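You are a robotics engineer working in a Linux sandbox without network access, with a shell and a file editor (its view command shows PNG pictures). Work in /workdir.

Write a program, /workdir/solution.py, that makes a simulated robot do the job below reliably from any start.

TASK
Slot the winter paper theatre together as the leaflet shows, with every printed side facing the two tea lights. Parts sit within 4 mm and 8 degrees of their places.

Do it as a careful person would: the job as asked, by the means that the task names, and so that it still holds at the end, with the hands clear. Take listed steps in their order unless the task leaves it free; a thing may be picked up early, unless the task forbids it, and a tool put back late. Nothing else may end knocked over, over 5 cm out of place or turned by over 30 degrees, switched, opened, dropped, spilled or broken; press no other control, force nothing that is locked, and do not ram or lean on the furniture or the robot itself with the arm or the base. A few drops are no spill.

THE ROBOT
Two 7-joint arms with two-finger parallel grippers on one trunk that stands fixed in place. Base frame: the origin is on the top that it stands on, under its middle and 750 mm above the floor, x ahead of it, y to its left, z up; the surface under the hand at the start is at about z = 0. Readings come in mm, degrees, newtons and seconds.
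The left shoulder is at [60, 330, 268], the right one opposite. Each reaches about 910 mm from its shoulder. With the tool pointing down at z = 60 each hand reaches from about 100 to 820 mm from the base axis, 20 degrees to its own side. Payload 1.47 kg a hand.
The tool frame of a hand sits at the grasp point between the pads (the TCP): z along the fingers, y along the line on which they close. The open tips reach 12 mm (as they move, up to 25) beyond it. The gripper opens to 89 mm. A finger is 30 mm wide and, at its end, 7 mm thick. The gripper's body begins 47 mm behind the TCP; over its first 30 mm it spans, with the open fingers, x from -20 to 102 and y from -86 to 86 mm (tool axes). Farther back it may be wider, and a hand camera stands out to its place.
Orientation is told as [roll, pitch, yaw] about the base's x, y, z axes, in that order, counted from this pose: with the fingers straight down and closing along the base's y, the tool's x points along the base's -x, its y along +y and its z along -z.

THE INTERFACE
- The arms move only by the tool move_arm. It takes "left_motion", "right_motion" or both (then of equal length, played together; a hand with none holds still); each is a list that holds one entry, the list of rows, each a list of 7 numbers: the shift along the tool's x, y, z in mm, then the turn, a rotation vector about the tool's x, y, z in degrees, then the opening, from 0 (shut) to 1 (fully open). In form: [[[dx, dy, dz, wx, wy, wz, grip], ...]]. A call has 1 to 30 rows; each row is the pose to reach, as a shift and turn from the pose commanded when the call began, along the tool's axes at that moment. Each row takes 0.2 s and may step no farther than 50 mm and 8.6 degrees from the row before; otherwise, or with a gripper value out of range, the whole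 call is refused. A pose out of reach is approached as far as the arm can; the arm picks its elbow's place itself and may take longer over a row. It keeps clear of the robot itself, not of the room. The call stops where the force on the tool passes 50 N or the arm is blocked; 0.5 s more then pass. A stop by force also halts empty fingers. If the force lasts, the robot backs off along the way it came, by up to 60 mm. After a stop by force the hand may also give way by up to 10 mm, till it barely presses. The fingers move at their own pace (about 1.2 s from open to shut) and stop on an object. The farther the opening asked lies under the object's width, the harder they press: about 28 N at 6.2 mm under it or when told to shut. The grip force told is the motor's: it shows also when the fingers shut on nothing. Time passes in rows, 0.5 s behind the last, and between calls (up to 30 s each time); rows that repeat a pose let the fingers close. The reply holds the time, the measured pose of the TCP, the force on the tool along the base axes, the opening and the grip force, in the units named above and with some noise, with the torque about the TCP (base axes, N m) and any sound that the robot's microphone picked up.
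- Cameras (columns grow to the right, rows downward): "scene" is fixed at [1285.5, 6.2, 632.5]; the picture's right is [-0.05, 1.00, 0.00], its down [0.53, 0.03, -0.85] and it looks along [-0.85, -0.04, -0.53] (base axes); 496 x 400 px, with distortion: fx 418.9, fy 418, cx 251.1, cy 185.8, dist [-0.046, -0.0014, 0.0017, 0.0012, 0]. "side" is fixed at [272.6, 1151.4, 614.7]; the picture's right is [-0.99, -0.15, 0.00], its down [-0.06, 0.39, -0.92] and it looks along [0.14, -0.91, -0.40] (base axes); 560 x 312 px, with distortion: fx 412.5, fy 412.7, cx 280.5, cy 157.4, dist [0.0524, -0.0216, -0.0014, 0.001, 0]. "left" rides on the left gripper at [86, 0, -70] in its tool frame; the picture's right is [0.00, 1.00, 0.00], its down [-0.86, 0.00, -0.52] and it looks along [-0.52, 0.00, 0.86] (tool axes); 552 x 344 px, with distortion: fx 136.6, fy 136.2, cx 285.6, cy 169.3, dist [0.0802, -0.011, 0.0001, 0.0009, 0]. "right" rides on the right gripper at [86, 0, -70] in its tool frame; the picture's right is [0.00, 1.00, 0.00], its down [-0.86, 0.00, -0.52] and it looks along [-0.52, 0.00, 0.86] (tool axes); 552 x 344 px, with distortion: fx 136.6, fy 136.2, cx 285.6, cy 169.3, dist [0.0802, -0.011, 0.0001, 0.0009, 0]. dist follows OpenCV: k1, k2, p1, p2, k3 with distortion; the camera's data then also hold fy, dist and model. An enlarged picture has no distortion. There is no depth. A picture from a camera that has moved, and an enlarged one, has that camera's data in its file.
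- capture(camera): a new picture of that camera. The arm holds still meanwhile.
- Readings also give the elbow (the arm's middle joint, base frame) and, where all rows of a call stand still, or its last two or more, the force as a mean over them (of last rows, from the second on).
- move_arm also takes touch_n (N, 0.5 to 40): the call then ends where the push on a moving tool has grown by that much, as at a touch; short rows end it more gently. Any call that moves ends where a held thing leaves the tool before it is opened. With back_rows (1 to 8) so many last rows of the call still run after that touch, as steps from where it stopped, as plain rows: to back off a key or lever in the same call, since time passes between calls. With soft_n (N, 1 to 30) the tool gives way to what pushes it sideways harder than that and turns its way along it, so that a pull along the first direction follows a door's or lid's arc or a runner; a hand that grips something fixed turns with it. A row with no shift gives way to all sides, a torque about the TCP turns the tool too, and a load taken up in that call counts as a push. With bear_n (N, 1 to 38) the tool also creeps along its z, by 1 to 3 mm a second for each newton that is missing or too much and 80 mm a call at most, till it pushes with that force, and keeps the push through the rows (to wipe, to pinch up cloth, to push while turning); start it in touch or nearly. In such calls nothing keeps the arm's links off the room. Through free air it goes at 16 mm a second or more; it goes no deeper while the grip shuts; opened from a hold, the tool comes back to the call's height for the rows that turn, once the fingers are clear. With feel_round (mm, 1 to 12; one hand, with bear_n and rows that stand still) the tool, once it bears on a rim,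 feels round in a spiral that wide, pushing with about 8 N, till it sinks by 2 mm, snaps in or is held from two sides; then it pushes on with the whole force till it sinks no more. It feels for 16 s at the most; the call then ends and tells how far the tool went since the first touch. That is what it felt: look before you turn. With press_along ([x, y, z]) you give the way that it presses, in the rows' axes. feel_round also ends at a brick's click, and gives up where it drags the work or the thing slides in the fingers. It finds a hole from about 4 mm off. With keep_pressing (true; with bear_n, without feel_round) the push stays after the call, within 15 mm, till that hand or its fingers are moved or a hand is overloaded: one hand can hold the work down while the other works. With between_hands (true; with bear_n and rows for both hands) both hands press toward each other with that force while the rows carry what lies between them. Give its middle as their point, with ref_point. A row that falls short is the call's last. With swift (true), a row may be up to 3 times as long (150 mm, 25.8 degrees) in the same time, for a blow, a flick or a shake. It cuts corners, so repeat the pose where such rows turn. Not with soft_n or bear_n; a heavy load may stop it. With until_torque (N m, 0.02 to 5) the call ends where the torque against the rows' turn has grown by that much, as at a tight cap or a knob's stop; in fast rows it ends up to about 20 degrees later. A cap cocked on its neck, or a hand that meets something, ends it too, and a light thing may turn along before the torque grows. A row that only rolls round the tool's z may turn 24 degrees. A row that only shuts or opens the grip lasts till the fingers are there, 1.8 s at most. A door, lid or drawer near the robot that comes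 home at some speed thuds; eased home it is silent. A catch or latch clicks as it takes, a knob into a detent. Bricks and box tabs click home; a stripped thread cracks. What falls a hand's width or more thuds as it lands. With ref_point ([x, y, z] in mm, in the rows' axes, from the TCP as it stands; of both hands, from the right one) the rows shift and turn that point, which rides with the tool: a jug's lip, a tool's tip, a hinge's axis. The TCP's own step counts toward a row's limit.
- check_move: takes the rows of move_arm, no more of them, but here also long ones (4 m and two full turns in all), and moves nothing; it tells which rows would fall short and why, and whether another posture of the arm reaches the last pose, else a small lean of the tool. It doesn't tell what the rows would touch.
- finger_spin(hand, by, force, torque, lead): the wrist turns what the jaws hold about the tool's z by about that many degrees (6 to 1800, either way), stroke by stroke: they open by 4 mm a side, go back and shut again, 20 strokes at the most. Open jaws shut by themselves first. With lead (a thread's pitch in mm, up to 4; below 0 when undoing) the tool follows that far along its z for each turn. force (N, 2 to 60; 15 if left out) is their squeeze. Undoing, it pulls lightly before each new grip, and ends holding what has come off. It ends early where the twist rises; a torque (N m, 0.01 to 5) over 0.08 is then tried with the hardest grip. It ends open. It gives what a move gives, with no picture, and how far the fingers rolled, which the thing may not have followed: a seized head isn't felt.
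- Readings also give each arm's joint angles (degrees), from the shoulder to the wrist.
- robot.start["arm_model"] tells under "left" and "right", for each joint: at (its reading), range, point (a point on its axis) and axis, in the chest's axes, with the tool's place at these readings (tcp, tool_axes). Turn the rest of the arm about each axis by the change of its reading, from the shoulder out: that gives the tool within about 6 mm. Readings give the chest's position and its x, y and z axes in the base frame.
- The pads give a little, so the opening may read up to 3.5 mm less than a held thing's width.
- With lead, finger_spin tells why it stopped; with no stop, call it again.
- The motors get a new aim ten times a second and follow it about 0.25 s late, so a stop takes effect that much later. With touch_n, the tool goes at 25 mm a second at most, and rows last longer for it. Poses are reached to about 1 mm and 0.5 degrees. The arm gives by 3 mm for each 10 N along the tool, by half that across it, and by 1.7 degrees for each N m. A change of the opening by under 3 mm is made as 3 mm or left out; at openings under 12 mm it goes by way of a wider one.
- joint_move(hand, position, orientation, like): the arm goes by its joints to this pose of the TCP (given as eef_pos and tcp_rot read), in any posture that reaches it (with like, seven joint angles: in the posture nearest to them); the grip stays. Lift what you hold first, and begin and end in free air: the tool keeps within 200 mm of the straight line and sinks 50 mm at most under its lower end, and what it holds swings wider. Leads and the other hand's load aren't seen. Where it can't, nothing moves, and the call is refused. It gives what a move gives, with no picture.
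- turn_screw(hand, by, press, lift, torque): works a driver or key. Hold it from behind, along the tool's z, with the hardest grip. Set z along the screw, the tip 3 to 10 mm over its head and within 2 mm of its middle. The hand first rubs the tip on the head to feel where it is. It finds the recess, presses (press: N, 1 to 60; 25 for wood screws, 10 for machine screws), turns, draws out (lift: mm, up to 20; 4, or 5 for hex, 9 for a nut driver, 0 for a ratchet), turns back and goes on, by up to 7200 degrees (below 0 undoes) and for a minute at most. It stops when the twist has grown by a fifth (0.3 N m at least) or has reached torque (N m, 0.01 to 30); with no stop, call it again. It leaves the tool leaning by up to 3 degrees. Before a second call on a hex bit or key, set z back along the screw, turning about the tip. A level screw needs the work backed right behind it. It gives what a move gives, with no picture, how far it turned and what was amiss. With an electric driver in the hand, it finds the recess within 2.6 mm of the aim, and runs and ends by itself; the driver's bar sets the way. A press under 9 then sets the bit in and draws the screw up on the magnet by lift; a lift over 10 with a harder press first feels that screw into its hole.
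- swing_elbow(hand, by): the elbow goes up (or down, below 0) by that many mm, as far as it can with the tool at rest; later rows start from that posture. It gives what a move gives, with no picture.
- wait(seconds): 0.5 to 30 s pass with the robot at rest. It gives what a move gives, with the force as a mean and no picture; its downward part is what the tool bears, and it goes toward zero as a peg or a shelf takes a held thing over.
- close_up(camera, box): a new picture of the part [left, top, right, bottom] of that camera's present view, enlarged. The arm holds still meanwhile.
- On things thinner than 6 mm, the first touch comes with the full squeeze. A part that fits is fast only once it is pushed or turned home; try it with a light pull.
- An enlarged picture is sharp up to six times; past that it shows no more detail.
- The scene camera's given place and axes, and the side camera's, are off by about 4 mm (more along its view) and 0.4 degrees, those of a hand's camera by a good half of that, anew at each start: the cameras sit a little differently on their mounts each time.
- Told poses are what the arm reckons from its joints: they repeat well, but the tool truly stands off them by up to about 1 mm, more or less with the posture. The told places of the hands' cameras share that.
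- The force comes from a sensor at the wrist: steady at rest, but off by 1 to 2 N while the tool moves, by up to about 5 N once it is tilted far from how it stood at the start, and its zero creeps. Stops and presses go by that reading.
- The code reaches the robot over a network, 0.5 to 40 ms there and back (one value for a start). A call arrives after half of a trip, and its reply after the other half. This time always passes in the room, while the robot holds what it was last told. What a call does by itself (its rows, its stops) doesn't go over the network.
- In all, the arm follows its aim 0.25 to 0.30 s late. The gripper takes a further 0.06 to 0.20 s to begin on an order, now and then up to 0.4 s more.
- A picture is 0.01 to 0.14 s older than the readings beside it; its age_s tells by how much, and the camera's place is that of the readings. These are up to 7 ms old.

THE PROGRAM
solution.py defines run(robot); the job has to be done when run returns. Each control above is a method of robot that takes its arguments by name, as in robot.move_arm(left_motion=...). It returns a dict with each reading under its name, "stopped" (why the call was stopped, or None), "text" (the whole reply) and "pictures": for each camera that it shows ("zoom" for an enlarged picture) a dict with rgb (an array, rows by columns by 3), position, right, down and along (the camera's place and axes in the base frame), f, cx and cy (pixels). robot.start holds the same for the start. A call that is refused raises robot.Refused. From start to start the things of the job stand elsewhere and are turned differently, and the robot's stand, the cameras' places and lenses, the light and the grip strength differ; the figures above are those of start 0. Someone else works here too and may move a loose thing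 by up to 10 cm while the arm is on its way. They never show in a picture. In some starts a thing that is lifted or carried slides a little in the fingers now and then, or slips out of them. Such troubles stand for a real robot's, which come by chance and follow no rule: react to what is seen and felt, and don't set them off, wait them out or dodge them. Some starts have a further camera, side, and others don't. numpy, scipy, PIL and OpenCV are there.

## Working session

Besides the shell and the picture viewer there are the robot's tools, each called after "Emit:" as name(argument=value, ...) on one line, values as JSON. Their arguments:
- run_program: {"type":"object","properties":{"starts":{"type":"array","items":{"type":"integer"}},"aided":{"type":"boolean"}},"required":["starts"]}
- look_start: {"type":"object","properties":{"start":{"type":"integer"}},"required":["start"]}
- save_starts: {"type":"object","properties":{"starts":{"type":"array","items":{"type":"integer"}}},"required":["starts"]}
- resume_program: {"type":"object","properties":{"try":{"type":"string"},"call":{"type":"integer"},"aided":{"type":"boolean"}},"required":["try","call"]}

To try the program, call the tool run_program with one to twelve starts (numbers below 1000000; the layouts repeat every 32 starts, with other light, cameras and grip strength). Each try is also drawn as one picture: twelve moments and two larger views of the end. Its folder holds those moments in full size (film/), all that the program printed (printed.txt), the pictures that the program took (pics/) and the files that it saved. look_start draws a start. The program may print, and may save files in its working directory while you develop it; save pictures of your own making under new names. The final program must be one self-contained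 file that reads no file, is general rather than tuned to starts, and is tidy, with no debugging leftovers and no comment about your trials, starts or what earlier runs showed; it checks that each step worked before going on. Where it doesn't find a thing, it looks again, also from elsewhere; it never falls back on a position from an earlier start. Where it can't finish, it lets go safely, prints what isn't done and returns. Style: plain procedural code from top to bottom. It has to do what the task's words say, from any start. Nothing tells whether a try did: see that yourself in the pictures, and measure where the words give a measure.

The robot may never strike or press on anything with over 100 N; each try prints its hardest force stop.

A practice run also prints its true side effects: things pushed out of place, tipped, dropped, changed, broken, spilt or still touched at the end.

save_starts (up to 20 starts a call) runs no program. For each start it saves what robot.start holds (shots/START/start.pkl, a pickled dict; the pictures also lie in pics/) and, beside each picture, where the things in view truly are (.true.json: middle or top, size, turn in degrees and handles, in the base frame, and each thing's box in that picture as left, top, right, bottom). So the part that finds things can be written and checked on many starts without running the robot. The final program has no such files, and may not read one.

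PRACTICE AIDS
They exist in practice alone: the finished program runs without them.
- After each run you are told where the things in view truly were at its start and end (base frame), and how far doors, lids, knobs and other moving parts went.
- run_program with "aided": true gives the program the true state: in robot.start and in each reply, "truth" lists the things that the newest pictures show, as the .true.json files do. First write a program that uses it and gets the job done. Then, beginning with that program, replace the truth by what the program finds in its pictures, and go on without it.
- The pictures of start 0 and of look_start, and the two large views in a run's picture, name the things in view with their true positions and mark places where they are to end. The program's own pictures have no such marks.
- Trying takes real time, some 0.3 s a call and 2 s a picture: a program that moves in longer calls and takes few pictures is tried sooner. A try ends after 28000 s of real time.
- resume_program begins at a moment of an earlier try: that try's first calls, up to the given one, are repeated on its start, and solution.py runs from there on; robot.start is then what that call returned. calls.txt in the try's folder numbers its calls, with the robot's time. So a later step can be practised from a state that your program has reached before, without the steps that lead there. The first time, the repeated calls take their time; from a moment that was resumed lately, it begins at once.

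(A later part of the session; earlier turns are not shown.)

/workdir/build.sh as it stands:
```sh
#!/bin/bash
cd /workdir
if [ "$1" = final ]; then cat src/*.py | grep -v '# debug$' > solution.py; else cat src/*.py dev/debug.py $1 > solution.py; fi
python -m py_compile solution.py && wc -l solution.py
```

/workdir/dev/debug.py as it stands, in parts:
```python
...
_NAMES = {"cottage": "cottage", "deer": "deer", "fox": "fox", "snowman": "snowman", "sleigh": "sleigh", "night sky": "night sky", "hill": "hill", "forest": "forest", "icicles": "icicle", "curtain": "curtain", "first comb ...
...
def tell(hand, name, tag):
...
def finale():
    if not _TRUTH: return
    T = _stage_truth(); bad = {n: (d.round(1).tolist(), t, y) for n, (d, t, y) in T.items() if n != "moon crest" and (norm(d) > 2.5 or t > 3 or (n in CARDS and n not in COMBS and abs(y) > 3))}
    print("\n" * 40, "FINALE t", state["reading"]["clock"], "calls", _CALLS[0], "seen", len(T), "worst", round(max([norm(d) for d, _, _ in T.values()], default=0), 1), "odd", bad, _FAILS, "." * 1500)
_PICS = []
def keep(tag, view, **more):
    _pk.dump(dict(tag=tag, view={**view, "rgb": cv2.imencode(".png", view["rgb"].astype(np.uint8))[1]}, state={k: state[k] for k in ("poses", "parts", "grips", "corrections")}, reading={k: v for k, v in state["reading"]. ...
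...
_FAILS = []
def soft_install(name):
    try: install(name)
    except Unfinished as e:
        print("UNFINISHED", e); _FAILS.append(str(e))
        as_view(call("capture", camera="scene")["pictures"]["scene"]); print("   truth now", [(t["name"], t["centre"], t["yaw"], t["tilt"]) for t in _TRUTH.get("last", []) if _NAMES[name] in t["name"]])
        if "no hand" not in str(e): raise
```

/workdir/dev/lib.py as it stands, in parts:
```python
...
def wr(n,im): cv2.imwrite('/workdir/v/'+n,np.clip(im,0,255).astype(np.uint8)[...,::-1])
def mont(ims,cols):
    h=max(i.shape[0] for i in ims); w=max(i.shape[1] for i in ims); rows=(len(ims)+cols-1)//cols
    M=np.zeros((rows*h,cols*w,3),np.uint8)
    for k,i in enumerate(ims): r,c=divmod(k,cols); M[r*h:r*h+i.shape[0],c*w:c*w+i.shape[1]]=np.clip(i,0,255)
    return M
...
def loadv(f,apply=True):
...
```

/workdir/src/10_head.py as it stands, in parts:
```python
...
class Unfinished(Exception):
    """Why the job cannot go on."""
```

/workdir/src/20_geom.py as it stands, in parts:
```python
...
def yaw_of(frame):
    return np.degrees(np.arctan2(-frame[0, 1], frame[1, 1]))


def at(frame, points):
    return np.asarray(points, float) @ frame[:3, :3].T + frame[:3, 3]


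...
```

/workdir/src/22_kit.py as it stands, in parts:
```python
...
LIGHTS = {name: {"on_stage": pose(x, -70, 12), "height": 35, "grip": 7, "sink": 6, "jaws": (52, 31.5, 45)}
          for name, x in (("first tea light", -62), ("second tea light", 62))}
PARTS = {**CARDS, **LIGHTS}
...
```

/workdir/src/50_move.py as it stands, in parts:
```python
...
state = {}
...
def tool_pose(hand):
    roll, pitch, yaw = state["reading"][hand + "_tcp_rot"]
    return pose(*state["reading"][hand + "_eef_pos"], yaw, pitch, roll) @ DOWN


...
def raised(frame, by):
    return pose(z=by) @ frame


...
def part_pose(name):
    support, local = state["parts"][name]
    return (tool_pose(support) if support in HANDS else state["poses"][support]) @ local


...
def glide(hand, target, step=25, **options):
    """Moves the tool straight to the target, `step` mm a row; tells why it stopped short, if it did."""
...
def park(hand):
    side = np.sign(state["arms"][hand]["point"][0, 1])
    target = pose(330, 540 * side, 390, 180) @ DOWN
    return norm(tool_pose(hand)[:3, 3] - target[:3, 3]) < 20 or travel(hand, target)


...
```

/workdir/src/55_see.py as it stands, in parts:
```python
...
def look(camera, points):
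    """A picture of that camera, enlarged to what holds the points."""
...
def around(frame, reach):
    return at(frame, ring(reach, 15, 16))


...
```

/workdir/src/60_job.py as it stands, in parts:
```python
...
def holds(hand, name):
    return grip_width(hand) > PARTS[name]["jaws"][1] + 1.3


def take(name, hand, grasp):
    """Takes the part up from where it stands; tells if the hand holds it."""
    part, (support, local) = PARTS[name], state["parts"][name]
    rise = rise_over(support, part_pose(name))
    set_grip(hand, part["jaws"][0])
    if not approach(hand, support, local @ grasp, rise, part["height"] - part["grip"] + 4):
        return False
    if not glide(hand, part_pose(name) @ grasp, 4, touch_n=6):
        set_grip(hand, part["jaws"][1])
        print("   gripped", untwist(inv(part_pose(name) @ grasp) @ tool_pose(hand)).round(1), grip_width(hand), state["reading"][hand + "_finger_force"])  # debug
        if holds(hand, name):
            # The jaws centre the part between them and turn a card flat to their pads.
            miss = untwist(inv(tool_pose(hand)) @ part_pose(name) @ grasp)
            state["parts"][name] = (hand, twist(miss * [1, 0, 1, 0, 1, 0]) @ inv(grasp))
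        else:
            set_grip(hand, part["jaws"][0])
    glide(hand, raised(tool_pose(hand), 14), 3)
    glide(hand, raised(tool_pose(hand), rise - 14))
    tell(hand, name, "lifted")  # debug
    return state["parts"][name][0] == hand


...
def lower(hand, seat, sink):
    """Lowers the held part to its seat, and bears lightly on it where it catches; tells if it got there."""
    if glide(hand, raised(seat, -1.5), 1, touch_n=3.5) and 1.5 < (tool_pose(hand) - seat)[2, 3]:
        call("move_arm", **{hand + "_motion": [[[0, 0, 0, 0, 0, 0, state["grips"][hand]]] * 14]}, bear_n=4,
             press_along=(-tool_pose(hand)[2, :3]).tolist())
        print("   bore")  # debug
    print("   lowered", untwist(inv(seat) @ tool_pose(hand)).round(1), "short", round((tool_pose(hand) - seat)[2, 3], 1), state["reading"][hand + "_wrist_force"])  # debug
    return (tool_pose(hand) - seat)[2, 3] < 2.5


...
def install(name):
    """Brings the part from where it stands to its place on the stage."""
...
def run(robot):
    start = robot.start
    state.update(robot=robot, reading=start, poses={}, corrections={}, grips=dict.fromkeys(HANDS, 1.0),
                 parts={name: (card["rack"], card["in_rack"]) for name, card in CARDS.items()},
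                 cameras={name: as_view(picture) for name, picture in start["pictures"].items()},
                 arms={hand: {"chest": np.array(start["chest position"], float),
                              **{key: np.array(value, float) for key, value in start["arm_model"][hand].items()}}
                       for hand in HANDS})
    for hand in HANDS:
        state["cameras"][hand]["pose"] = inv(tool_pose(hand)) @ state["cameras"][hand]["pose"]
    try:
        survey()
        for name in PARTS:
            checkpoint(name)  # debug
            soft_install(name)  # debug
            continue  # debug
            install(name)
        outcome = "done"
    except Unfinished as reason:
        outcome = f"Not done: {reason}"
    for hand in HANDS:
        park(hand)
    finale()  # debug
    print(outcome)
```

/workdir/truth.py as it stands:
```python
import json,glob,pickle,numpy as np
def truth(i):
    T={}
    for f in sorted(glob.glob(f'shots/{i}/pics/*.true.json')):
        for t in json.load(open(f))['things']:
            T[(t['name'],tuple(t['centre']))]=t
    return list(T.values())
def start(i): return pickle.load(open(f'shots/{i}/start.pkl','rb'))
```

```bash
cd /workdir && sed -i 's/ "\.\" \* 1500//; s/, "\." \* 1500//; s/"\\n" \* 40, //' dev/debug.py; grep -n FINALE dev/debug.py | cut -c1-80; sed -n '226,233p' runs/015_start1/calls.txt; sed -n '89,96p' runs/015_start6/calls.txt; grep -n "lifted\|near \|lowered\|bore\|stuck\|SOUND\|STOP\|leaflet\|calib" runs/015_start1/printed.txt | cut -c1-170; cat > dev/s6.py <<'E'
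exec(open('dev/lib.py').read())
ims=[]
for f in sorted(glob.glob('runs/015_start1/v*snowman_scene_lifted.pkl')+glob.glob('runs/015_start6/v*cottage_scene_lifted.pkl')):
    d,v=loadv(f); ims.append(v['rgb'])
for r in (1,6): ims.append(cv2.imread(sorted(glob.glob(f'runs/015_start{r}/film/*'))[-1])[...,::-1])
wr('a.png',mont(ims,2))
E
python dev/s6.py; ls runs/015_start1/film
```

```text
50:    print("FINALE t", state["reading"]["clock"], "calls", _CALLS[0], "seen", 
226 351.3 s close_up
227 352.6 s move_arm
228 355.1 s move_arm
229 356.9 s move_arm
230 358.8 s move_arm
231 359.9 s move_arm
232 360.0 s close_up
233 362.3 s joint_move
89 152.9 s close_up
90 154.1 s move_arm
91 156.8 s move_arm
92 159.4 s move_arm
93 161.2 s move_arm
94 162.3 s move_arm
95 162.3 s close_up
96 166.2 s joint_move
1:leaflet [332. -16.] 92 0.82
5:leaflet [342. -23.] 92 0.9 0.68
22:calibrated left [ 0.58 -0.36  5.38  0.08 -0.02 -0.  ] [0.29 0.26 0.24 0.22 0.21 0.25]
29:calibrated right [ 0.07  1.88  2.86 -0.03 -0.12  0.05] [0.23 0.32 0.26 0.22 0.23 0.22]
37:   [ lifted [ 0.5  0.4 -0.1] yaw 0 tilt 0 ] w 2.9 call 92
40:   [ near [ 0.8  0.4 -2.3] yaw 0 tilt 1 ] w 2.9 call 99
41:   bore
42:   lowered [ 0.6 -0.1 -2.8  0.2 -0.  -0.1] short 2.8 [-1.7, 0.9, 5.5]
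43:   [ stuck [ 0.  -0.8 -2.5] yaw 0 tilt 1 ] w 2.9 call 103
44:   bore
45:   lowered [ 0.6  0.4 -2.9  0.2 -0.1 -0.1] short 2.9 [-1.6, 0.6, 4.0]
46:   [ stuck [ 0.5  0.1 -2.6] yaw 0 tilt 1 ] w 2.9 call 108
47:   bore
48:   lowered [  0.5  -0.5 -14.6  -0.3   0.1   0.4] short 14.6 [0.5, -0.5, 3.0]
49:   [ stuck [ 0.3 -0.1 -2.3] yaw 1 tilt 1 ] w 2.9 call 113
50:   bore
51:   lowered [  0.1   0.5 -14.5  -0.1  -0.2  -0.1] short 14.5 [-1.6, 0.8, 4.9]
52:   [ stuck [ 0.1  0.4 -2.2] yaw 0 tilt 1 ] w 2.9 call 118
53:   bore
54:   lowered [-0.1  0.2 -2.7 -0.  -0.2 -0.2] short 2.7 [-1.3, 0.9, 3.9]
55:   [ stuck [ 0.1 -0.2 -2.4] yaw 0 tilt 1 ] w 2.9 call 123
58:   [ near [-0.1 -0.7 -2.5] yaw 0 tilt 1 ] w 2.9 call 132
59:   bore
60:   lowered [-0.3 -0.2 -2.  -0.2 -0.1 -0. ] short 2.0 [-1.2, 0.2, 2.8]
67:   [ lifted [ 0.2 -0.3 -0.1] yaw 0 tilt 1 ] w 2.9 call 152
70:   [ near [ 0.6  0.  -0.5] yaw 0 tilt 0 ] w 2.9 call 159
71:   lowered [ 0.8 -0.1 -0.7 -0.1 -0.2  0. ] short 0.7 [0.4, -0.4, 0.4]
79:   [ lifted [0.4 0.1 0.3] yaw 0 tilt 0 ] w 2.9 call 178
82:   [ near [ 0.1 -0.2  0.9] yaw 0 tilt 0 ] w 2.9 call 186
83:   lowered [ 0.2 -0.3  0.2  0.4  0.1  0.1] short -0.2 [-0.1, 0.1, 2.2]
91:   [ lifted [-0.5  0.2  0.2] yaw 0 tilt 0 ] w 2.9 call 205
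94:   [ near [0.  0.4 0. ] yaw 0 tilt 0 ] w 2.9 call 213
95:   lowered [ 0.1 -0.2 -0.1 -0.4 -0.1 -0.3] short 0.1 [-0.1, -0.2, 1.6]
103:   STOP move_arm stopped in row 4 (left hand): the held thing left the tool; the commanded pose is now the measured one
104:   [ lifted [  0.7  28.  -93.8] yaw 0 tilt 90 ] w 0.0 call 232
107:   [ near [-82.4 351.5 -37.4] yaw 106 tilt 90 ] w 0.0 call 240
00_0s.png
01_24s.png
02_43s.png
03_68s.png
04_95s.png
05_115s.png
06_144s.png
07_172s.png
08_214s.png
09_267s.png
10_318s.png
11_376s.png
```

View /workdir/v/a.png

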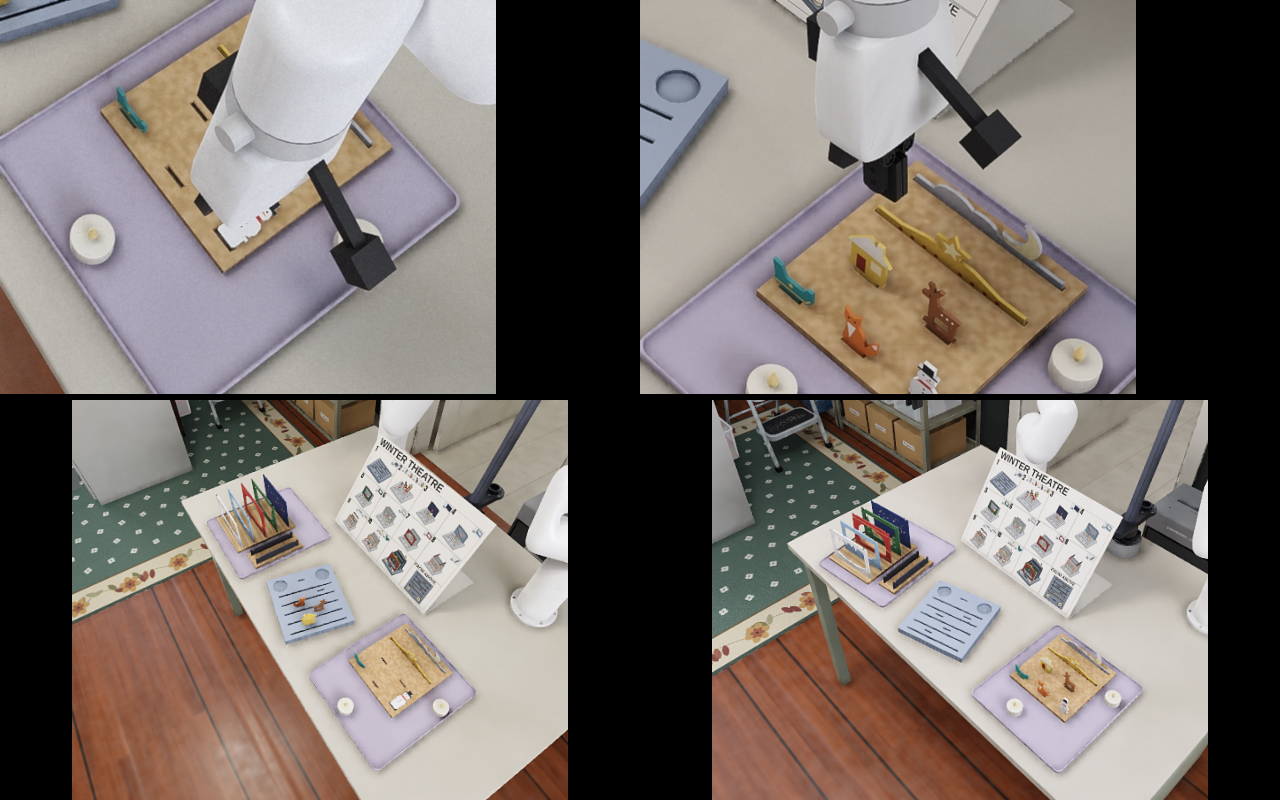

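```bash
cd /workdir && python - <<'E'
t=open('/workdir/dev/debug.py').read()
t=t[:t.index('def soft_install')]+'''def soft_install(name):
  for _ in range(3):
    origin = state["parts"].get(name)
    try: install(name); return
    except Unfinished as e:
        print("UNFINISHED", e); _FAILS.append(str(e))
        if "fallen" not in str(e) and "no hand" not in str(e): raise
        if "no hand" in str(e): return
        hand = state["parts"][name][0]; state["parts"][name] = origin; glide(hand, raised(tool_pose(hand), 120)); park(hand)
        F = part_pose(name); keep(f"{name}_fallen", look("scene", around(F, 200)), name=name); h = PARTS[name]["height"]
        L = [t for t in _TRUTH.get("last", []) if _NAMES[name] in t["name"]]
        print("   fallen at", [(at(inv(F), t["centre"]).round() - [0, 0, h / 2], t["yaw"] - round(yaw_of(F)), t["tilt"]) for t in L])
        if not any(t["tilt"] < 8 and norm(at(inv(F), t["centre"]) - [0, 0, h / 2]) < 6 for t in L) and name not in LIGHTS: return
'''
open('/workdir/dev/debug.py','w').write(t)
t=open('/workdir/src/60_job.py').read()
t=t.replace('return (tool_pose(hand) - seat)[2, 3] < 2.5','return (tool_pose(hand) - seat)[2, 3] < 0.6 * sink')
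t=t.replace('''    tell(hand, name, "lifted")  # debug
''','''    tell(hand, name, "lifted")  # debug
    if state["parts"][name][0] == hand and not holds(hand, name): raise Unfinished(f"the {name} has fallen at lift")  # debug
''')
t=t.replace('''    finale()  # debug
    print(outcome)''','''    print(outcome)
    finale()  # debug''')
open('/workdir/src/60_job.py','w').write(t)
E
./build.sh
```

```text
1172 solution.py
```

Emit:
run_program(starts=[1,2,4,5,6,7,9,12,13,14,18,19], aided=true)

```text
start 1: the program ran to its end; ended at 409 s after 265 calls; force stops 0; side effects: theatre night is still touched; picture: runs/016_start1/film.png
truly, at the start (base frame, mm): theatre stage middle [575.0, -13.0, 9.0], turned -14.0 degrees; curtain panel middle [561.0, -358.0, 61.0], turned 89.0 degrees; icicle panel middle [643.0, -358.0, 61.0], turned 89.0 degrees; forest panel middle [523.0, -357.0, 61.0], turned 89.0 degrees; hill panel middle [603.0, -358.0, 61.0], turned 89.0 degrees; night sky panel middle [483.0, -357.0, 61.0], turned 89.0 degrees; card cottage middle [505.0, 238.0, 37.0], turned 92.0 degrees; card deer middle [503.0, 306.0, 34.0], turned 92.0 degrees; card fox middle [559.0, 278.0, 29.0], turned 92.0 degrees; card snowman middle [557.0, 340.0, 34.0], turned 92.0 degrees; card sleigh middle [561.0, 211.0, 23.0], turned 92.0 degrees; notched comb middle [564.0, -241.0, 20.0], turned 179.0 degrees; battery tea light middle [467.0, 402.0, 23.0], turned 65.0 degrees; notched comb middle [565.0, -204.0, 20.0], turned 179.0 degrees; battery tea light middle [650.0, 282.0, 23.0], turned 46.0 degrees; star crest middle [449.0, 271.0, 28.0], turned 92.0 degrees
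truly, at the end (base frame, mm): theatre stage middle [572.0, -13.0, 9.0], turned -14.0 degrees; curtain panel middle [560.0, -358.0, 61.0], turned 90.0 degrees; icicle panel middle [643.0, -359.0, 61.0], turned 90.0 degrees; forest panel middle [523.0, -358.0, 61.0], turned 90.0 degrees; hill panel middle [603.0, -359.0, 61.0], turned 90.0 degrees; night sky panel middle [330.0, -539.0, 317.0], turned 180.0 degrees; card cottage middle [610.0, 50.0, 38.0], turned -14.0 degrees; card deer middle [564.0, 30.0, 35.0], turned -14.0 degrees; card fox middle [603.0, -10.0, 30.0], turned -14.0 degrees; card snowman middle [529.0, -23.0, 35.0], turned -14.0 degrees; card sleigh middle [561.0, 211.0, 23.0], turned 92.0 degrees; notched comb middle [564.0, -241.0, 20.0], turned 180.0 degrees; battery tea light middle [467.0, 402.0, 23.0], turned 65.0 degrees; notched comb middle [564.0, -204.0, 20.0], turned 180.0 degrees; battery tea light middle [650.0, 282.0, 23.0], turned 46.0 degrees; star crest middle [449.0, 271.0, 28.0], turned 92.0 degrees
7] yaw 0 tilt 0 ] w 14.8 call 180
   leans 
== night sky call 181 t 276.4
night sky right merit 28 grasp [  0.   0. 117.   0.   0.   0.] to stage [ 0. 85.]
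   measure panel rack [ 0.05 -3.52 -0.57 -0.07] z 0.09 0.81 180 180
   measure panel rack [ 0.48  0.26 -0.16  0.03] z -0.07 0.91 132 132
   gripped [-0.1 -0.1  0.5 -0.1 -0.2  0.1] 2.9 24.4
   [ lifted [  0.5  -1.  -14. ] yaw 0 tilt 1 ] w 2.9 call 196
   measure stage [ 0.72 -0.37  0.22 -0.16] z -0.01 0.9 244 590
   measure stage [-0.11 -0.54  0.03  0.03] z 0.02 0.86 228 546
   [ near [ -0.1   0.4 -13.8] yaw 0 tilt 1 ] w 2.9 call 203
   bore
   lowered [ -0.2   1.9 -13.9  -0.1   0.   -0. ] short 13.9 [-2.1, 0.5, 3.4]
   [ stuck [ -0.4  -0.3 -13.9] yaw 0 tilt 1 ] w 2.9 call 207
   bore
   lowered [  0.1   0.3 -14.2  -0.    0.   -0. ] short 14.2 [0.4, -0.1, 4.0]
   [ stuck [ -0.2  -0.4 -14.2] yaw 0 tilt 1 ] w 2.9 call 212
   bore
   lowered [ -0.1   1.  -13.9  -0.1  -0.2  -0. ] short 13.9 [-0.2, 0.6, 4.0]
   [ stuck [ -0.2   0.5 -13.9] yaw 0 tilt 1 ] w 2.9 call 217
   bore
   lowered [  0.2   1.1 -14.1   0.    0.    0.4] short 14.1 [-2.3, 1.1, 3.0]
   [ stuck [ -0.4   0.2 -14.1] yaw 0 tilt 0 ] w 2.9 call 222
   bore
   lowered [ -0.6   0.3 -13.8  -0.1   0.   -0.2] short 13.8 [-0.5, 0.6, 2.9]
   [ stuck [ -0.3   0.8 -13.8] yaw 0 tilt 0 ] w 2.9 call 227
   measure panel rack [-0.37  0.06  0.35 -0.03] z 0.28 0.84 168 168
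   measure panel rack [ 0.47  0.23 -0.19  0.01] z 0.09 0.94 115 115
   [ near [  0.6  -0.8 -14.2] yaw 0 tilt 1 ] w 2.9 call 236
   bore
   lowered [ -0.2  -0.7 -13.6   0.3  -0.1  -0.1] short 13.6 [-0.4, 0.0, 3.5]
   [ stuck [  1.    0.5 -13.7] yaw 0 tilt 0 ] w 2.9 call 240
   bore
   lowered [  0.2  -0.7 -13.6  -0.2   0.   -0.1] short 13.6 [-0.1, -0.9, 3.5]
   [ stuck [  0.6  -1.  -13.7] yaw 0 tilt 1 ] w 3.2 call 245
   bore
   lowered [ -0.1  -0.5 -13.8  -0.1  -0.1   0. ] short 13.8 [-0.5, -0.2, 3.6]
   [ stuck [  1.1   0.6 -13.9] yaw 0 tilt 1 ] w 2.9 call 250
   bore
   lowered [  0.1  -0.1 -13.6   0.3  -0.1   0.1] short 13.6 [-0.3, -1.7, 3.6]
   [ stuck [  0.8  -0.  -13.7] yaw 0 tilt 0 ] w 2.9 call 255
   bore
   lowered [ -0.4  -0.8 -13.7  -0.    0.   -0.3] short 13.7 [-0.5, 2.7, 3.4]
   [ stuck [  1.4   0.2 -13.8] yaw 0 tilt 0 ] w 2.9 call 260
UNFINISHED the night sky does not go into its place
Not done: the night sky does not go into its place
FINALE t 409.2 calls 265 seen 5 worst 710.1 odd {'night sky': ([-106.2, -654.2, 255.0], 1, -166.0)} ['the night sky does not go into its place']

start 2: the program ran to its end; ended at 572 s after 384 calls; force stops 0; side effects: theatre curtain is still touched; theatre hill is still touched; picture: runs/016_start2/film.png
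truly, at the start (base frame, mm): theatre stage middle [413.0, -89.0, 9.0], turned -144.0 degrees; curtain panel middle [704.0, -257.0, 61.0], turned 138.0 degrees; icicle panel middle [759.0, -196.0, 61.0], turned 138.0 degrees; forest panel middle [678.0, -285.0, 61.0], turned 138.0 degrees; hill panel middle [732.0, -226.0, 61.0], turned 138.0 degrees; night sky panel middle [651.0, -314.0, 61.0], turned 138.0 degrees; card cottage middle [251.0, 101.0, 37.0], turned 128.0 degrees; card deer middle [209.0, 154.0, 34.0], turned 128.0 degrees; card fox middle [270.0, 165.0, 29.0], turned 128.0 degrees; card snowman middle [232.0, 214.0, 34.0], turned 128.0 degrees; card sleigh middle [312.0, 113.0, 23.0], turned 128.0 degrees; notched comb middle [619.0, -176.0, 20.0], turned -132.0 degrees; battery tea light middle [198.0, 271.0, 23.0], turned 62.0 degrees; notched comb middle [592.0, -151.0, 20.0], turned -132.0 degrees; battery tea light middle [302.0, 280.0, 23.0], turned -10.0 degrees; star crest middle [186.0, 94.0, 28.0], turned 128.0 degrees
truly, at the end (base frame, mm): theatre stage middle [409.0, -95.0, 9.0], turned -145.0 degrees; curtain panel middle [319.0, -542.0, 330.0], turned -180.0 degrees; icicle panel middle [407.0, -93.0, 62.0], turned -145.0 degrees; forest panel middle [425.0, -117.0, 62.0], turned -145.0 degrees; hill panel middle [280.0, -539.0, 340.0], turned -180.0 degrees; night sky panel middle [459.0, -166.0, 62.0], turned -145.0 degrees; card cottage middle [431.0, -165.0, 38.0], turned -145.0 degrees; card deer middle [446.0, -118.0, 35.0], turned -145.0 degrees; card fox middle [390.0, -120.0, 30.0], turned -145.0 degrees; card snowman middle [430.0, -56.0, 35.0], turned -145.0 degrees; card sleigh middle [311.0, 112.0, 23.0],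 turned 128.0 degrees; notched comb middle [610.0, -171.0, 20.0], turned -132.0 degrees; battery tea light middle [197.0, 271.0, 23.0], turned 62.0 degrees; notched comb middle [583.0, -146.0, 20.0], turned -132.0 degrees; battery tea light middle [301.0, 279.0, 23.0], turned -11.0 degrees; star crest middle [185.0, 94.0, 28.0], turned 128.0 degrees
6  2.6  0. ] yaw 0 tilt 3 ] w 14.8 call 302
   leans nights:2.7/3 forest:2.2/3 icicle:2.2/3
== curtain call 303 t 446.4
curtain right merit 24 grasp [  4.   0. 119.   0.  10.   0.] to stage [  0. -35.]
   measure panel rack [-0.25  0.42 -0.14 -0.04] z 0.67 0.78 263 263
   measure panel rack [-0.28 -0.09 -0.17  0.01] z 0.5 0.8 203 203
   gripped [ 0.2 -0.6 -1.1  0.3  0.4  0.2] 10.8 28.0
   [ lifted [-0.2 -0.1  0.9] yaw 0 tilt 1 ] w 6.1 call 315
   measure stage [0.74 0.76 0.16 0.23] z 0.14 0.91 156 172
   measure stage [-0.27  0.07 -0.23 -0.08] z -0.09 0.91 148 164
   [ near [-0.5  0.4  1.6] yaw 0 tilt 1 ] w 6.1 call 322
   bore
   lowered [  3.4   0.1 -12.9   0.1  -0.   -0.2] short 13.3 [-0.5, -0.8, 3.9]
   [ stuck [-0.6  1.   1.8] yaw 0 tilt 1 ] w 6.1 call 326
   bore
   lowered [  2.7  -0.4 -11.5   0.   -0.   -0.1] short 11.8 [1.0, 0.4, 3.3]
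   [ stuck [-1.3  1.   1.3] yaw 0 tilt 1 ] w 6.1 call 331
   bore
   lowered [  3.2  -0.8 -12.7  -0.1   0.2   0.4] short 13.1 [-0.1, -0.6, 3.5]
   [ stuck [-0.9  1.3  2. ] yaw 0 tilt 1 ] w 6.1 call 336
   bore
   lowered [  3.2  -0.4 -12.8   0.    0.3  -0.1] short 13.2 [-1.1, -0.9, 4.2]
   [ stuck [-0.8  1.1  0.9] yaw 0 tilt 1 ] w 6.1 call 341
   bore
   lowered [  3.1   0.3 -12.1  -0.1   0.5   0.4] short 12.5 [0.4, 0.4, 3.0]
   [ stuck [-0.5  0.1  1.6] yaw 0 tilt 0 ] w 6.1 call 346
   measure panel rack [ 0.97  0.99  0.08 -0.2 ] z 0.58 0.9 268 268
   measure panel rack [-0.24 -0.41 -0.14  0.02] z 0.44 0.69 205 205
   [ near [ 1.3 -0.2  1.6] yaw 1 tilt 3 ] w 6.1 call 355
   bore
   lowered [  4.9  -1.  -16.6  -0.1  -0.5   0. ] short 17.2 [1.6, -1.7, 3.5]
   [ stuck [3.  0.2 2.4] yaw 0 tilt 5 ] w 6.1 call 359
   bore
   lowered [ -0.5  -0.9 -13.2  -0.1   0.2  -0.4] short 12.9 [-0.2, 0.0, 3.5]
   [ stuck [4.1 0.2 2.7] yaw 1 tilt 7 ] w 6.1 call 364
   bore
   lowered [  2.5  -1.  -10.5   0.2  -0.6   0.1] short 10.8 [-1.3, 0.1, 4.5]
   [ stuck [5.1 0.1 2.8] yaw 0 tilt 8 ] w 6.1 call 369
   bore
   lowered [  2.   -0.6 -13.4  -0.3  -0.1   0.2] short 13.6 [-0.8, 0.1, 4.4]
   [ stuck [5.  0.1 3. ] yaw 0 tilt 7 ] w 6.1 call 374
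   bore
   lowered [  2.2  -1.3 -13.   -0.2   0.3   0.1] short 13.2 [-1.1, 0.9, 3.9]
   [ stuck [ 5.1 -0.3  3.4] yaw 0 tilt 7 ] w 6.1 call 379
UNFINISHED the curtain does not go into its place
Not done: the curtain does not go into its place
FINALE t 572.1 calls 384 seen 8 worst 550.5 odd {'curtain': ([329.4, 350.3, 268.0], 18, -35.0)} ['the hill has fallen', 'the curtain does not go into its place']

start 4: the program ran to its end; ended at 1748 s after 1054 calls; force stops 0; side effects: none; picture: runs/016_start4/film.png
truly, at the start (base frame, mm): theatre stage middle [565.0, -185.0, 9.0], turned -180.0 degrees; curtain panel middle [539.0, -541.0, 61.0], turned 95.0 degrees; icicle panel middle [621.0, -534.0, 61.0], turned 95.0 degrees; forest panel middle [502.0, -544.0, 61.0], turned 95.0 degrees; hill panel middle [581.0, -537.0, 61.0], turned 95.0 degrees; night sky panel middle [462.0, -548.0, 61.0], turned 95.0 degrees; card cottage middle [489.0, 57.0, 37.0], turned 90.0 degrees; card deer middle [490.0, 125.0, 34.0], turned 90.0 degrees; card fox middle [545.0, 95.0, 29.0], turned 90.0 degrees; card snowman middle [545.0, 157.0, 34.0], turned 90.0 degrees; card sleigh middle [544.0, 28.0, 23.0], turned 90.0 degrees; notched comb middle [531.0, -424.0, 20.0], turned -175.0 degrees; battery tea light middle [495.0, 207.0, 23.0], turned 136.0 degrees; notched comb middle [528.0, -387.0, 20.0], turned -175.0 degrees; battery tea light middle [587.0, 180.0, 23.0], turned 82.0 degrees; star crest middle [435.0, 93.0, 28.0], turned 90.0 degrees
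truly, at the end (base frame, mm): theatre stage middle [561.0, -313.0, 9.0], turned 178.0 degrees; curtain panel middle [581.0, -298.0, 73.0], turned 178.0 degrees; icicle panel middle [561.0, -310.0, 62.0], turned 178.0 degrees; forest panel middle [561.0, -337.0, 62.0], turned 178.0 degrees; hill panel middle [563.0, -277.0, 62.0], turned 178.0 degrees; night sky panel middle [393.0, -585.0, 13.0], turned 88.0 degrees; card cottage middle [537.0, -382.0, 38.0], turned 178.0 degrees; card deer middle [578.0, -353.0, 35.0], turned 178.0 degrees; card fox middle [555.0, -60.0, 2.0], turned -25.0 degrees; card snowman middle [602.0, -294.0, 35.0], turned 178.0 degrees; card sleigh middle [563.0, -243.0, 24.0], turned 178.0 degrees; notched comb middle [496.0, -439.0, 35.0], turned 103.0 degrees; battery tea light middle [626.0, -245.0, 30.0], turned -27.0 degrees; notched comb middle [538.0, -435.0, 20.0], turned 178.0 degrees; battery tea light middle [502.0, -240.0, 30.0], turned 161.0 degrees; star crest middle [566.0, -290.0, 57.0], turned 169.0 degrees
re rack [ 0.05  0.   -0.13 -0.02] z 0.14 0.92 194 194
   gripped [ 0.3 -0.5  0.4  0.   0.  -0.1] 39.2 17.9
   [ lifted [-1.1  0.2 -0.4] yaw 1 tilt 1 ] w 39.2 call 976
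   measure stage [-0.19  0.1  -0.21  0.07] z -0.26 0.79 128 144
   measure stage [ 0.07  0.33  0.17 -0.02] z -0.09 0.8 128 144
   [ near [-1.3 -0.2  0.1] yaw 1 tilt 1 ] w 39.2 call 984
   in hand [-0.9  0.   0.5  0.  -0.1  0. ] 0.82
   lowered [ 0.2  0.1 -0.7  0.1 -0.4  0. ] short 0.6 [-1.0, 0.1, 1.1]
   [ placed [-0.8 -1.   0.6] yaw 0 tilt 0 ] w 45.2 call 992
   leans forest:-0.0/0 icicle:2.0/3 curtai:19.3/15 second:103.1/95 starcr:12.8/17
== first tea light call 993 t 1654.3
first tea light right merit 24 grasp [ -0. -12.  35.  16. -16.  89.] to stage [-62. -70.]
   measure first tea light [3.29 0.46 0.01] 0.89 48
   measure first tea light [0.1  0.27 0.  ] 0.68 48
   gripped [ 0.4 -0.3 -0.4 -0.3 -0.2  0.1] 35.6 13.2
   [ lifted [-0.4 -1.5 -0.5] yaw 156 tilt 0 ] w 35.6 call 1005
   measure stage [-0.36 -0.38 -0.19  0.03] z -0.28 0.55 161 161
   measure stage [ 0.31  0.55  0.16 -0.07] z -0.12 0.7 117 117
   [ near [ 0.1 -1.9  0.2] yaw 156 tilt 1 ] w 35.6 call 1013
   lowered [ 0.2  0.4 -0.3  0.   0.1  0.4] short 0.2 [-0.5, -0.4, 0.3]
   [ placed [-0.4 -1.4  0.6] yaw 155 tilt 0 ] w 44.4 call 1019
   leans forest:-0.0/0 icicle:2.0/3 curtai:19.3/15 second:103.2/95 starcr:12.8/17
== second tea light call 1020 t 1697.3
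second tea light left merit 28 grasp [ -0. -12.  35.  16. -16.  89.] to stage [ 62. -70.]
   measure second tea light [-0.37 -0.48  0.07] 0.83 48
   measure second tea light [-0.17  0.29 -0.01] 0.73 48
   gripped [ 0.3 -0.5 -0.5 -0.  -0.1  0.2] 35.6 13.9
   [ lifted [ 0.1 -1.8  0. ] yaw -18 tilt 0 ] w 35.6 call 1035
   measure stage [ 0.25 -0.33  0.36 -0.26] z 0.24 0.84 161 161
   measure stage [-0.91 -0.05 -0.69  0.63] z -0.45 0.53 106 106
   [ near [-0.3 -1.8 -0.2] yaw -17 tilt 0 ] w 35.6 call 1043
   lowered [-0.2  0.  -0.4 -0.1 -0.4  0.1] short 0.4 [-0.3, 0.6, 1.3]
   [ placed [-0.1 -2.1  1. ] yaw -17 tilt 0 ] w 44.4 call 1049
   leans forest:-1.0/0 icicle:2.0/3 curtai:19.4/15 second:102.8/95 starcr:11.9/17
done
FINALE t 1748.1 calls 1054 seen 11 worst 131.5 odd {'curtain': ([-19.6, 19.4, 11.0], 15, 0.0), 'second comb': ([-2.6, 102.8, -82.0], 95, -75.0), 'star crest': ([-4.3, 11.9, -85.5], 17, -9.0)} ['the fox has fallen', 'the night sky has fallen at lift', 'the hill has fallen at lift', 'the first comb has fallen at lift', 'no hand reaches both the first comb and its place']

start 5: the program ran to its end; ended at 489 s after 314 calls; force stops 0; side effects: theatre hill is still touched; picture: runs/016_start5/film.png
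truly, at the start (base frame, mm): theatre stage middle [549.0, -230.0, 9.0], turned -131.0 degrees; curtain panel middle [563.0, -561.0, 61.0], turned 90.0 degrees; icicle panel middle [645.0, -561.0, 61.0], turned 90.0 degrees; forest panel middle [525.0, -560.0, 61.0], turned 90.0 degrees; hill panel middle [605.0, -561.0, 61.0], turned 90.0 degrees; night sky panel middle [485.0, -560.0, 61.0], turned 90.0 degrees; card cottage middle [514.0, 50.0, 37.0], turned 90.0 degrees; card deer middle [514.0, 118.0, 34.0], turned 90.0 degrees; card fox middle [569.0, 88.0, 29.0], turned 90.0 degrees; card snowman middle [569.0, 150.0, 34.0], turned 90.0 degrees; card sleigh middle [569.0, 21.0, 23.0], turned 90.0 degrees; notched comb middle [566.0, -444.0, 20.0], turned 180.0 degrees; battery tea light middle [523.0, 208.0, 23.0], turned 89.0 degrees; notched comb middle [566.0, -407.0, 20.0], turned 180.0 degrees; battery tea light middle [354.0, 70.0, 18.0], turned 11.0 degrees; star crest middle [459.0, 85.0, 28.0], turned 90.0 degrees
truly, at the end (base frame, mm): theatre stage middle [550.0, -229.0, 9.0], turned -131.0 degrees; curtain panel middle [562.0, -562.0, 61.0], turned 89.0 degrees; icicle panel middle [646.0, -563.0, 61.0], turned 89.0 degrees; forest panel middle [526.0, -562.0, 61.0], turned 89.0 degrees; hill panel middle [330.0, -540.0, 318.0], turned 0.0 degrees; night sky panel middle [615.0, -287.0, 62.0], turned -131.0 degrees; card cottage middle [486.0, 44.0, 20.0], turned 98.0 degrees; card deer middle [592.0, -242.0, 35.0], turned -131.0 degrees; card fox middle [538.0, -257.0, 30.0], turned -131.0 degrees; card snowman middle [562.0, -185.0, 35.0], turned -131.0 degrees; card sleigh middle [571.0, 21.0, 23.0], turned 90.0 degrees; notched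 comb middle [567.0, -445.0, 20.0], turned 179.0 degrees; battery tea light middle [524.0, 208.0, 23.0], turned 89.0 degrees; notched comb middle [567.0, -408.0, 20.0], turned 179.0 degrees; battery tea light middle [354.0, 70.0, 18.0], turned 11.0 degrees; star crest middle [461.0, 85.0, 28.0], turned 90.0 degrees
 tilt 3 ] w 14.7 call 230
   leans nights:2.9/3
== hill call 231 t 358.9
hill right merit 29 grasp [  0.   0. 117.   0.   0. 180.] to stage [ 0. 55.]
   measure panel rack [ 0.12 -0.41  0.11  0.  ] z 0.44 0.97 299 299
   measure panel rack [-0.    0.3   0.19 -0.02] z 0.63 0.92 161 161
   gripped [-0.3 -0.   0.2  0.1 -0.4 -0. ] 2.7 18.6
   [ lifted [ 0.6  0.5 -0.2] yaw 0 tilt 0 ] w 2.7 call 243
   measure stage [ 0.42 -0.54  0.25 -0.31] z 0.13 0.81 190 500
   measure stage [-0.15  0.19 -0.05  0.05] z 0.08 0.75 173 469
   [ near [ -0.4   0.1 -11.5] yaw 0 tilt 0 ] w 2.7 call 251
   bore
   lowered [ -0.4  -0.4 -11.3  -0.2  -0.2   0.1] short 11.4 [-0.7, -0.6, 3.4]
   [ stuck [  0.2  -0.7 -11.4] yaw 0 tilt 1 ] w 2.7 call 255
   bore
   lowered [ -0.   -0.5 -11.5   0.1  -0.1  -0.2] short 11.5 [-0.6, 0.2, 3.2]
   [ stuck [ -0.2  -1.5 -11.5] yaw 0 tilt 1 ] w 3.1 call 260
   bore
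   lowered [ -0.4  -1.4 -11.3  -0.2  -0.    0.2] short 11.4 [-1.6, -2.1, 3.8]
   [ stuck [ -0.    0.2 -11.4] yaw 0 tilt 0 ] w 3.1 call 265
   bore
   lowered [ -0.4  -0.7 -11.2   0.1   0.1  -0.2] short 11.3 [-0.3, 0.2, 3.6]
   [ stuck [ -0.4  -0.8 -11.3] yaw 0 tilt 1 ] w 3.1 call 270
   bore
   lowered [ -1.1  -0.  -11.3   0.3  -0.2   0.2] short 11.4 [0.1, 1.1, 3.3]
   [ stuck [ -0.1   0.  -11.4] yaw 0 tilt 0 ] w 3.1 call 275
   measure panel rack [ 0.26 -0.08 -0.56  0.04] z 0.07 0.95 293 293
   measure panel rack [-0.3   0.15  0.23 -0.03] z 0.29 0.91 152 152
   [ near [ -0.2   0.  -11.3] yaw 0 tilt 0 ] w 2.7 call 285
   bore
   lowered [ -0.1   1.2 -11.1  -0.3   0.1  -0. ] short 11.1 [-0.5, 1.2, 4.1]
   [ stuck [  0.4   1.3 -11.4] yaw 0 tilt 1 ] w 3.1 call 289
   bore
   lowered [ -0.1   0.5 -10.9  -0.2   0.   -0. ] short 10.9 [-0.1, 0.3, 2.8]
   [ stuck [  0.5  -0.3 -11.2] yaw 0 tilt 0 ] w 2.7 call 294
   bore
   lowered [ -0.3   1.1 -11.2  -0.2   0.   -0. ] short 11.2 [-0.9, 1.0, 4.2]
   [ stuck [ -0.3   1.9 -11.5] yaw 0 tilt 2 ] w 3.1 call 299
   bore
   lowered [ -1.1   0.3 -11.3  -0.3  -0.    0.3] short 11.3 [-0.7, -1.6, 4.5]
   [ stuck [ -0.1   0.5 -11.6] yaw 0 tilt 1 ] w 3.1 call 304
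   bore
   lowered [  1.    0.7 -17.2  -0.4   0.1  -0.2] short 17.2 [-0.5, 3.4, 3.6]
   [ stuck [ -0.3   0.9 -11.5] yaw 0 tilt 1 ] w 3.1 call 309
UNFINISHED the hill does not go into its place
Not done: the hill does not go into its place
FINALE t 488.8 calls 314 seen 5 worst 457.7 odd {'hill': ([379.0, -16.7, 256.0], 0, 131.0)} ['the cottage has fallen at lift', 'the hill does not go into its place']

start 6: the program ran to its end; ended at 871 s after 589 calls; force stops 0; side effects: none; picture: runs/016_start6/film.png
truly, at the start (base frame, mm): theatre stage middle [571.0, -129.0, 9.0], turned -74.0 degrees; curtain panel middle [564.0, -475.0, 61.0], turned 98.0 degrees; icicle panel middle [646.0, -464.0, 61.0], turned 98.0 degrees; forest panel middle [527.0, -480.0, 61.0], turned 98.0 degrees; hill panel middle [606.0, -470.0, 61.0], turned 98.0 degrees; night sky panel middle [487.0, -485.0, 61.0], turned 98.0 degrees; card cottage middle [514.0, 150.0, 37.0], turned 90.0 degrees; card deer middle [514.0, 218.0, 34.0], turned 90.0 degrees; card fox middle [569.0, 188.0, 29.0], turned 90.0 degrees; card snowman middle [569.0, 250.0, 34.0], turned 90.0 degrees; card sleigh middle [569.0, 121.0, 23.0], turned 90.0 degrees; notched comb middle [551.0, -359.0, 20.0], turned -172.0 degrees; battery tea light middle [462.0, 307.0, 23.0], turned -7.0 degrees; notched comb middle [546.0, -322.0, 20.0], turned -172.0 degrees; battery tea light middle [643.0, 170.0, 23.0], turned 116.0 degrees; star crest middle [459.0, 185.0, 28.0], turned 90.0 degrees
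truly, at the end (base frame, mm): theatre stage middle [571.0, -129.0, 9.0], turned -74.0 degrees; curtain panel middle [538.0, -139.0, 62.0], turned -74.0 degrees; icicle panel middle [566.0, -131.0, 62.0], turned -74.0 degrees; forest panel middle [595.0, -122.0, 62.0], turned -74.0 degrees; hill panel middle [624.0, -114.0, 62.0], turned -74.0 degrees; night sky panel middle [653.0, -105.0, 62.0], turned -74.0 degrees; card cottage middle [645.0, -131.0, 38.0], turned -74.0 degrees; card deer middle [605.0, -101.0, 35.0], turned -74.0 degrees; card fox middle [589.0, -154.0, 30.0], turned -74.0 degrees; card snowman middle [541.0, -96.0, 35.0], turned -74.0 degrees; card sleigh middle [504.0, -149.0, 24.0], turned -74.0 degrees; notched comb middle [613.0, -184.0, 117.0], turned -164.0 degrees; battery tea light middle [486.0, -89.0, 30.0], turned 179.0 degrees; notched comb middle [577.0, -61.0, 117.0], turned -164.0 degrees; battery tea light middle [521.0, -208.0, 30.0], turned 43.0 degrees; star crest middle [538.0, -139.0, 143.0], turned -74.0 degrees
 firstc:4.3/0 second:4.2/0 starcr:4.0/0
== sleigh call 491 t 735.5
sleigh left merit 28 grasp [ -3.  -8.  46.   8. -24.  91.] to stage [  0. -70.]
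   measure figure rack [-0.65  1.6  -0.01  0.06] z 0.12 0.84 206 206
   measure figure rack [0.02 0.14 0.18 0.11] z 0.3 0.79 198 198
   gripped [ 0.   0.2 -0.1  0.1 -0.1  0.1] 39.3 17.6
   [ lifted [-0.5 -1.8 -0.8] yaw 0 tilt 0 ] w 39.3 call 504
   measure stage [ 0.24  0.9   0.2  -0.09] z 0.03 0.76 130 146
   measure stage [-0.06  1.07  0.08 -0.06] z 0.11 0.78 130 146
   [ near [-2.1 -0.1 -0.4] yaw 0 tilt 0 ] w 39.3 call 515
   in hand [-1.1  0.   0.6 -0.   0.6  0. ] 0.82
   bore
   lowered [-1.2 -0.5 -2.4  0.  -0.3 -0.1] short 2.7 [-1.2, -0.9, -0.2]
   [ placed [-0.9 -0.4  0.4] yaw 0 tilt 0 ] w 45.2 call 524
   leans nights:2.6/2 hill:2.6/2 forest:2.2/2 icicle:1.8/2 curtai:2.7/3 firstc:4.2/0 second:4.3/0 starcr:4.9/0
== first tea light call 525 t 780.6
first tea light left merit 28 grasp [ -0. -12.  35.  16. -16.  89.] to stage [-62. -70.]
   measure first tea light [-1.52  0.1   0.05] 0.83 48
   measure first tea light [-0.25 -0.09  0.03] 0.79 48
   gripped [ 0.5 -0.2 -0.1 -0.2 -0.1 -0. ] 35.6 8.7
   [ lifted [ 1.1 -3.1 -0.5] yaw -107 tilt 0 ] w 35.6 call 538
   measure stage [-0.28 -0.61  0.01  0.  ] z 0.13 0.86 161 161
   measure stage [ 0.2   1.09 -0.08  0.02] z 0.05 0.81 116 116
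   [ near [-0.7 -1.4 -0.1] yaw -107 tilt 0 ] w 35.6 call 547
   lowered [ 0.   0.5 -0.1  0.1  0.1 -0. ] short 0.1 [-0.4, -0.3, 0.5]
   [ placed [-1.1 -1.1  0.5] yaw -107 tilt 0 ] w 44.7 call 553
   leans nights:1.4/2 hill:2.3/2 forest:1.9/2 icicle:1.8/2 curtai:2.4/3 firstc:3.9/0 second:4.0/0 starcr:3.7/0
== second tea light call 554 t 820.9
second tea light left merit 28 grasp [ -0. -12.  35.  16. -16.  89.] to stage [ 62. -70.]
   measure second tea light [0.04 3.05 0.03] 0.89 48
   measure second tea light [-0.24 -0.01 -0.01] 0.82 48
   gripped [ 0.7 -0.1  0.5 -0.  -0.2  0.2] 35.6 8.2
   [ lifted [ 0.9 -1.   0.2] yaw 116 tilt 0 ] w 35.6 call 567
   measure stage [-0.43  4.95  0.03  0.07] z 0.08 0.87 161 161
   measure stage [-0.06 -5.76  0.26 -0.06] z 0.34 0.72 102 102
   [ near [-0.9 -1.7 -0.5] yaw 117 tilt 0 ] w 35.6 call 578
   lowered [-0.1  0.1  0.4 -0.1 -0.  -0.3] short -0.3 [-0.7, 0.3, 2.2]
   [ placed [-0.9 -1.   0.2] yaw 117 tilt 0 ] w 44.7 call 584
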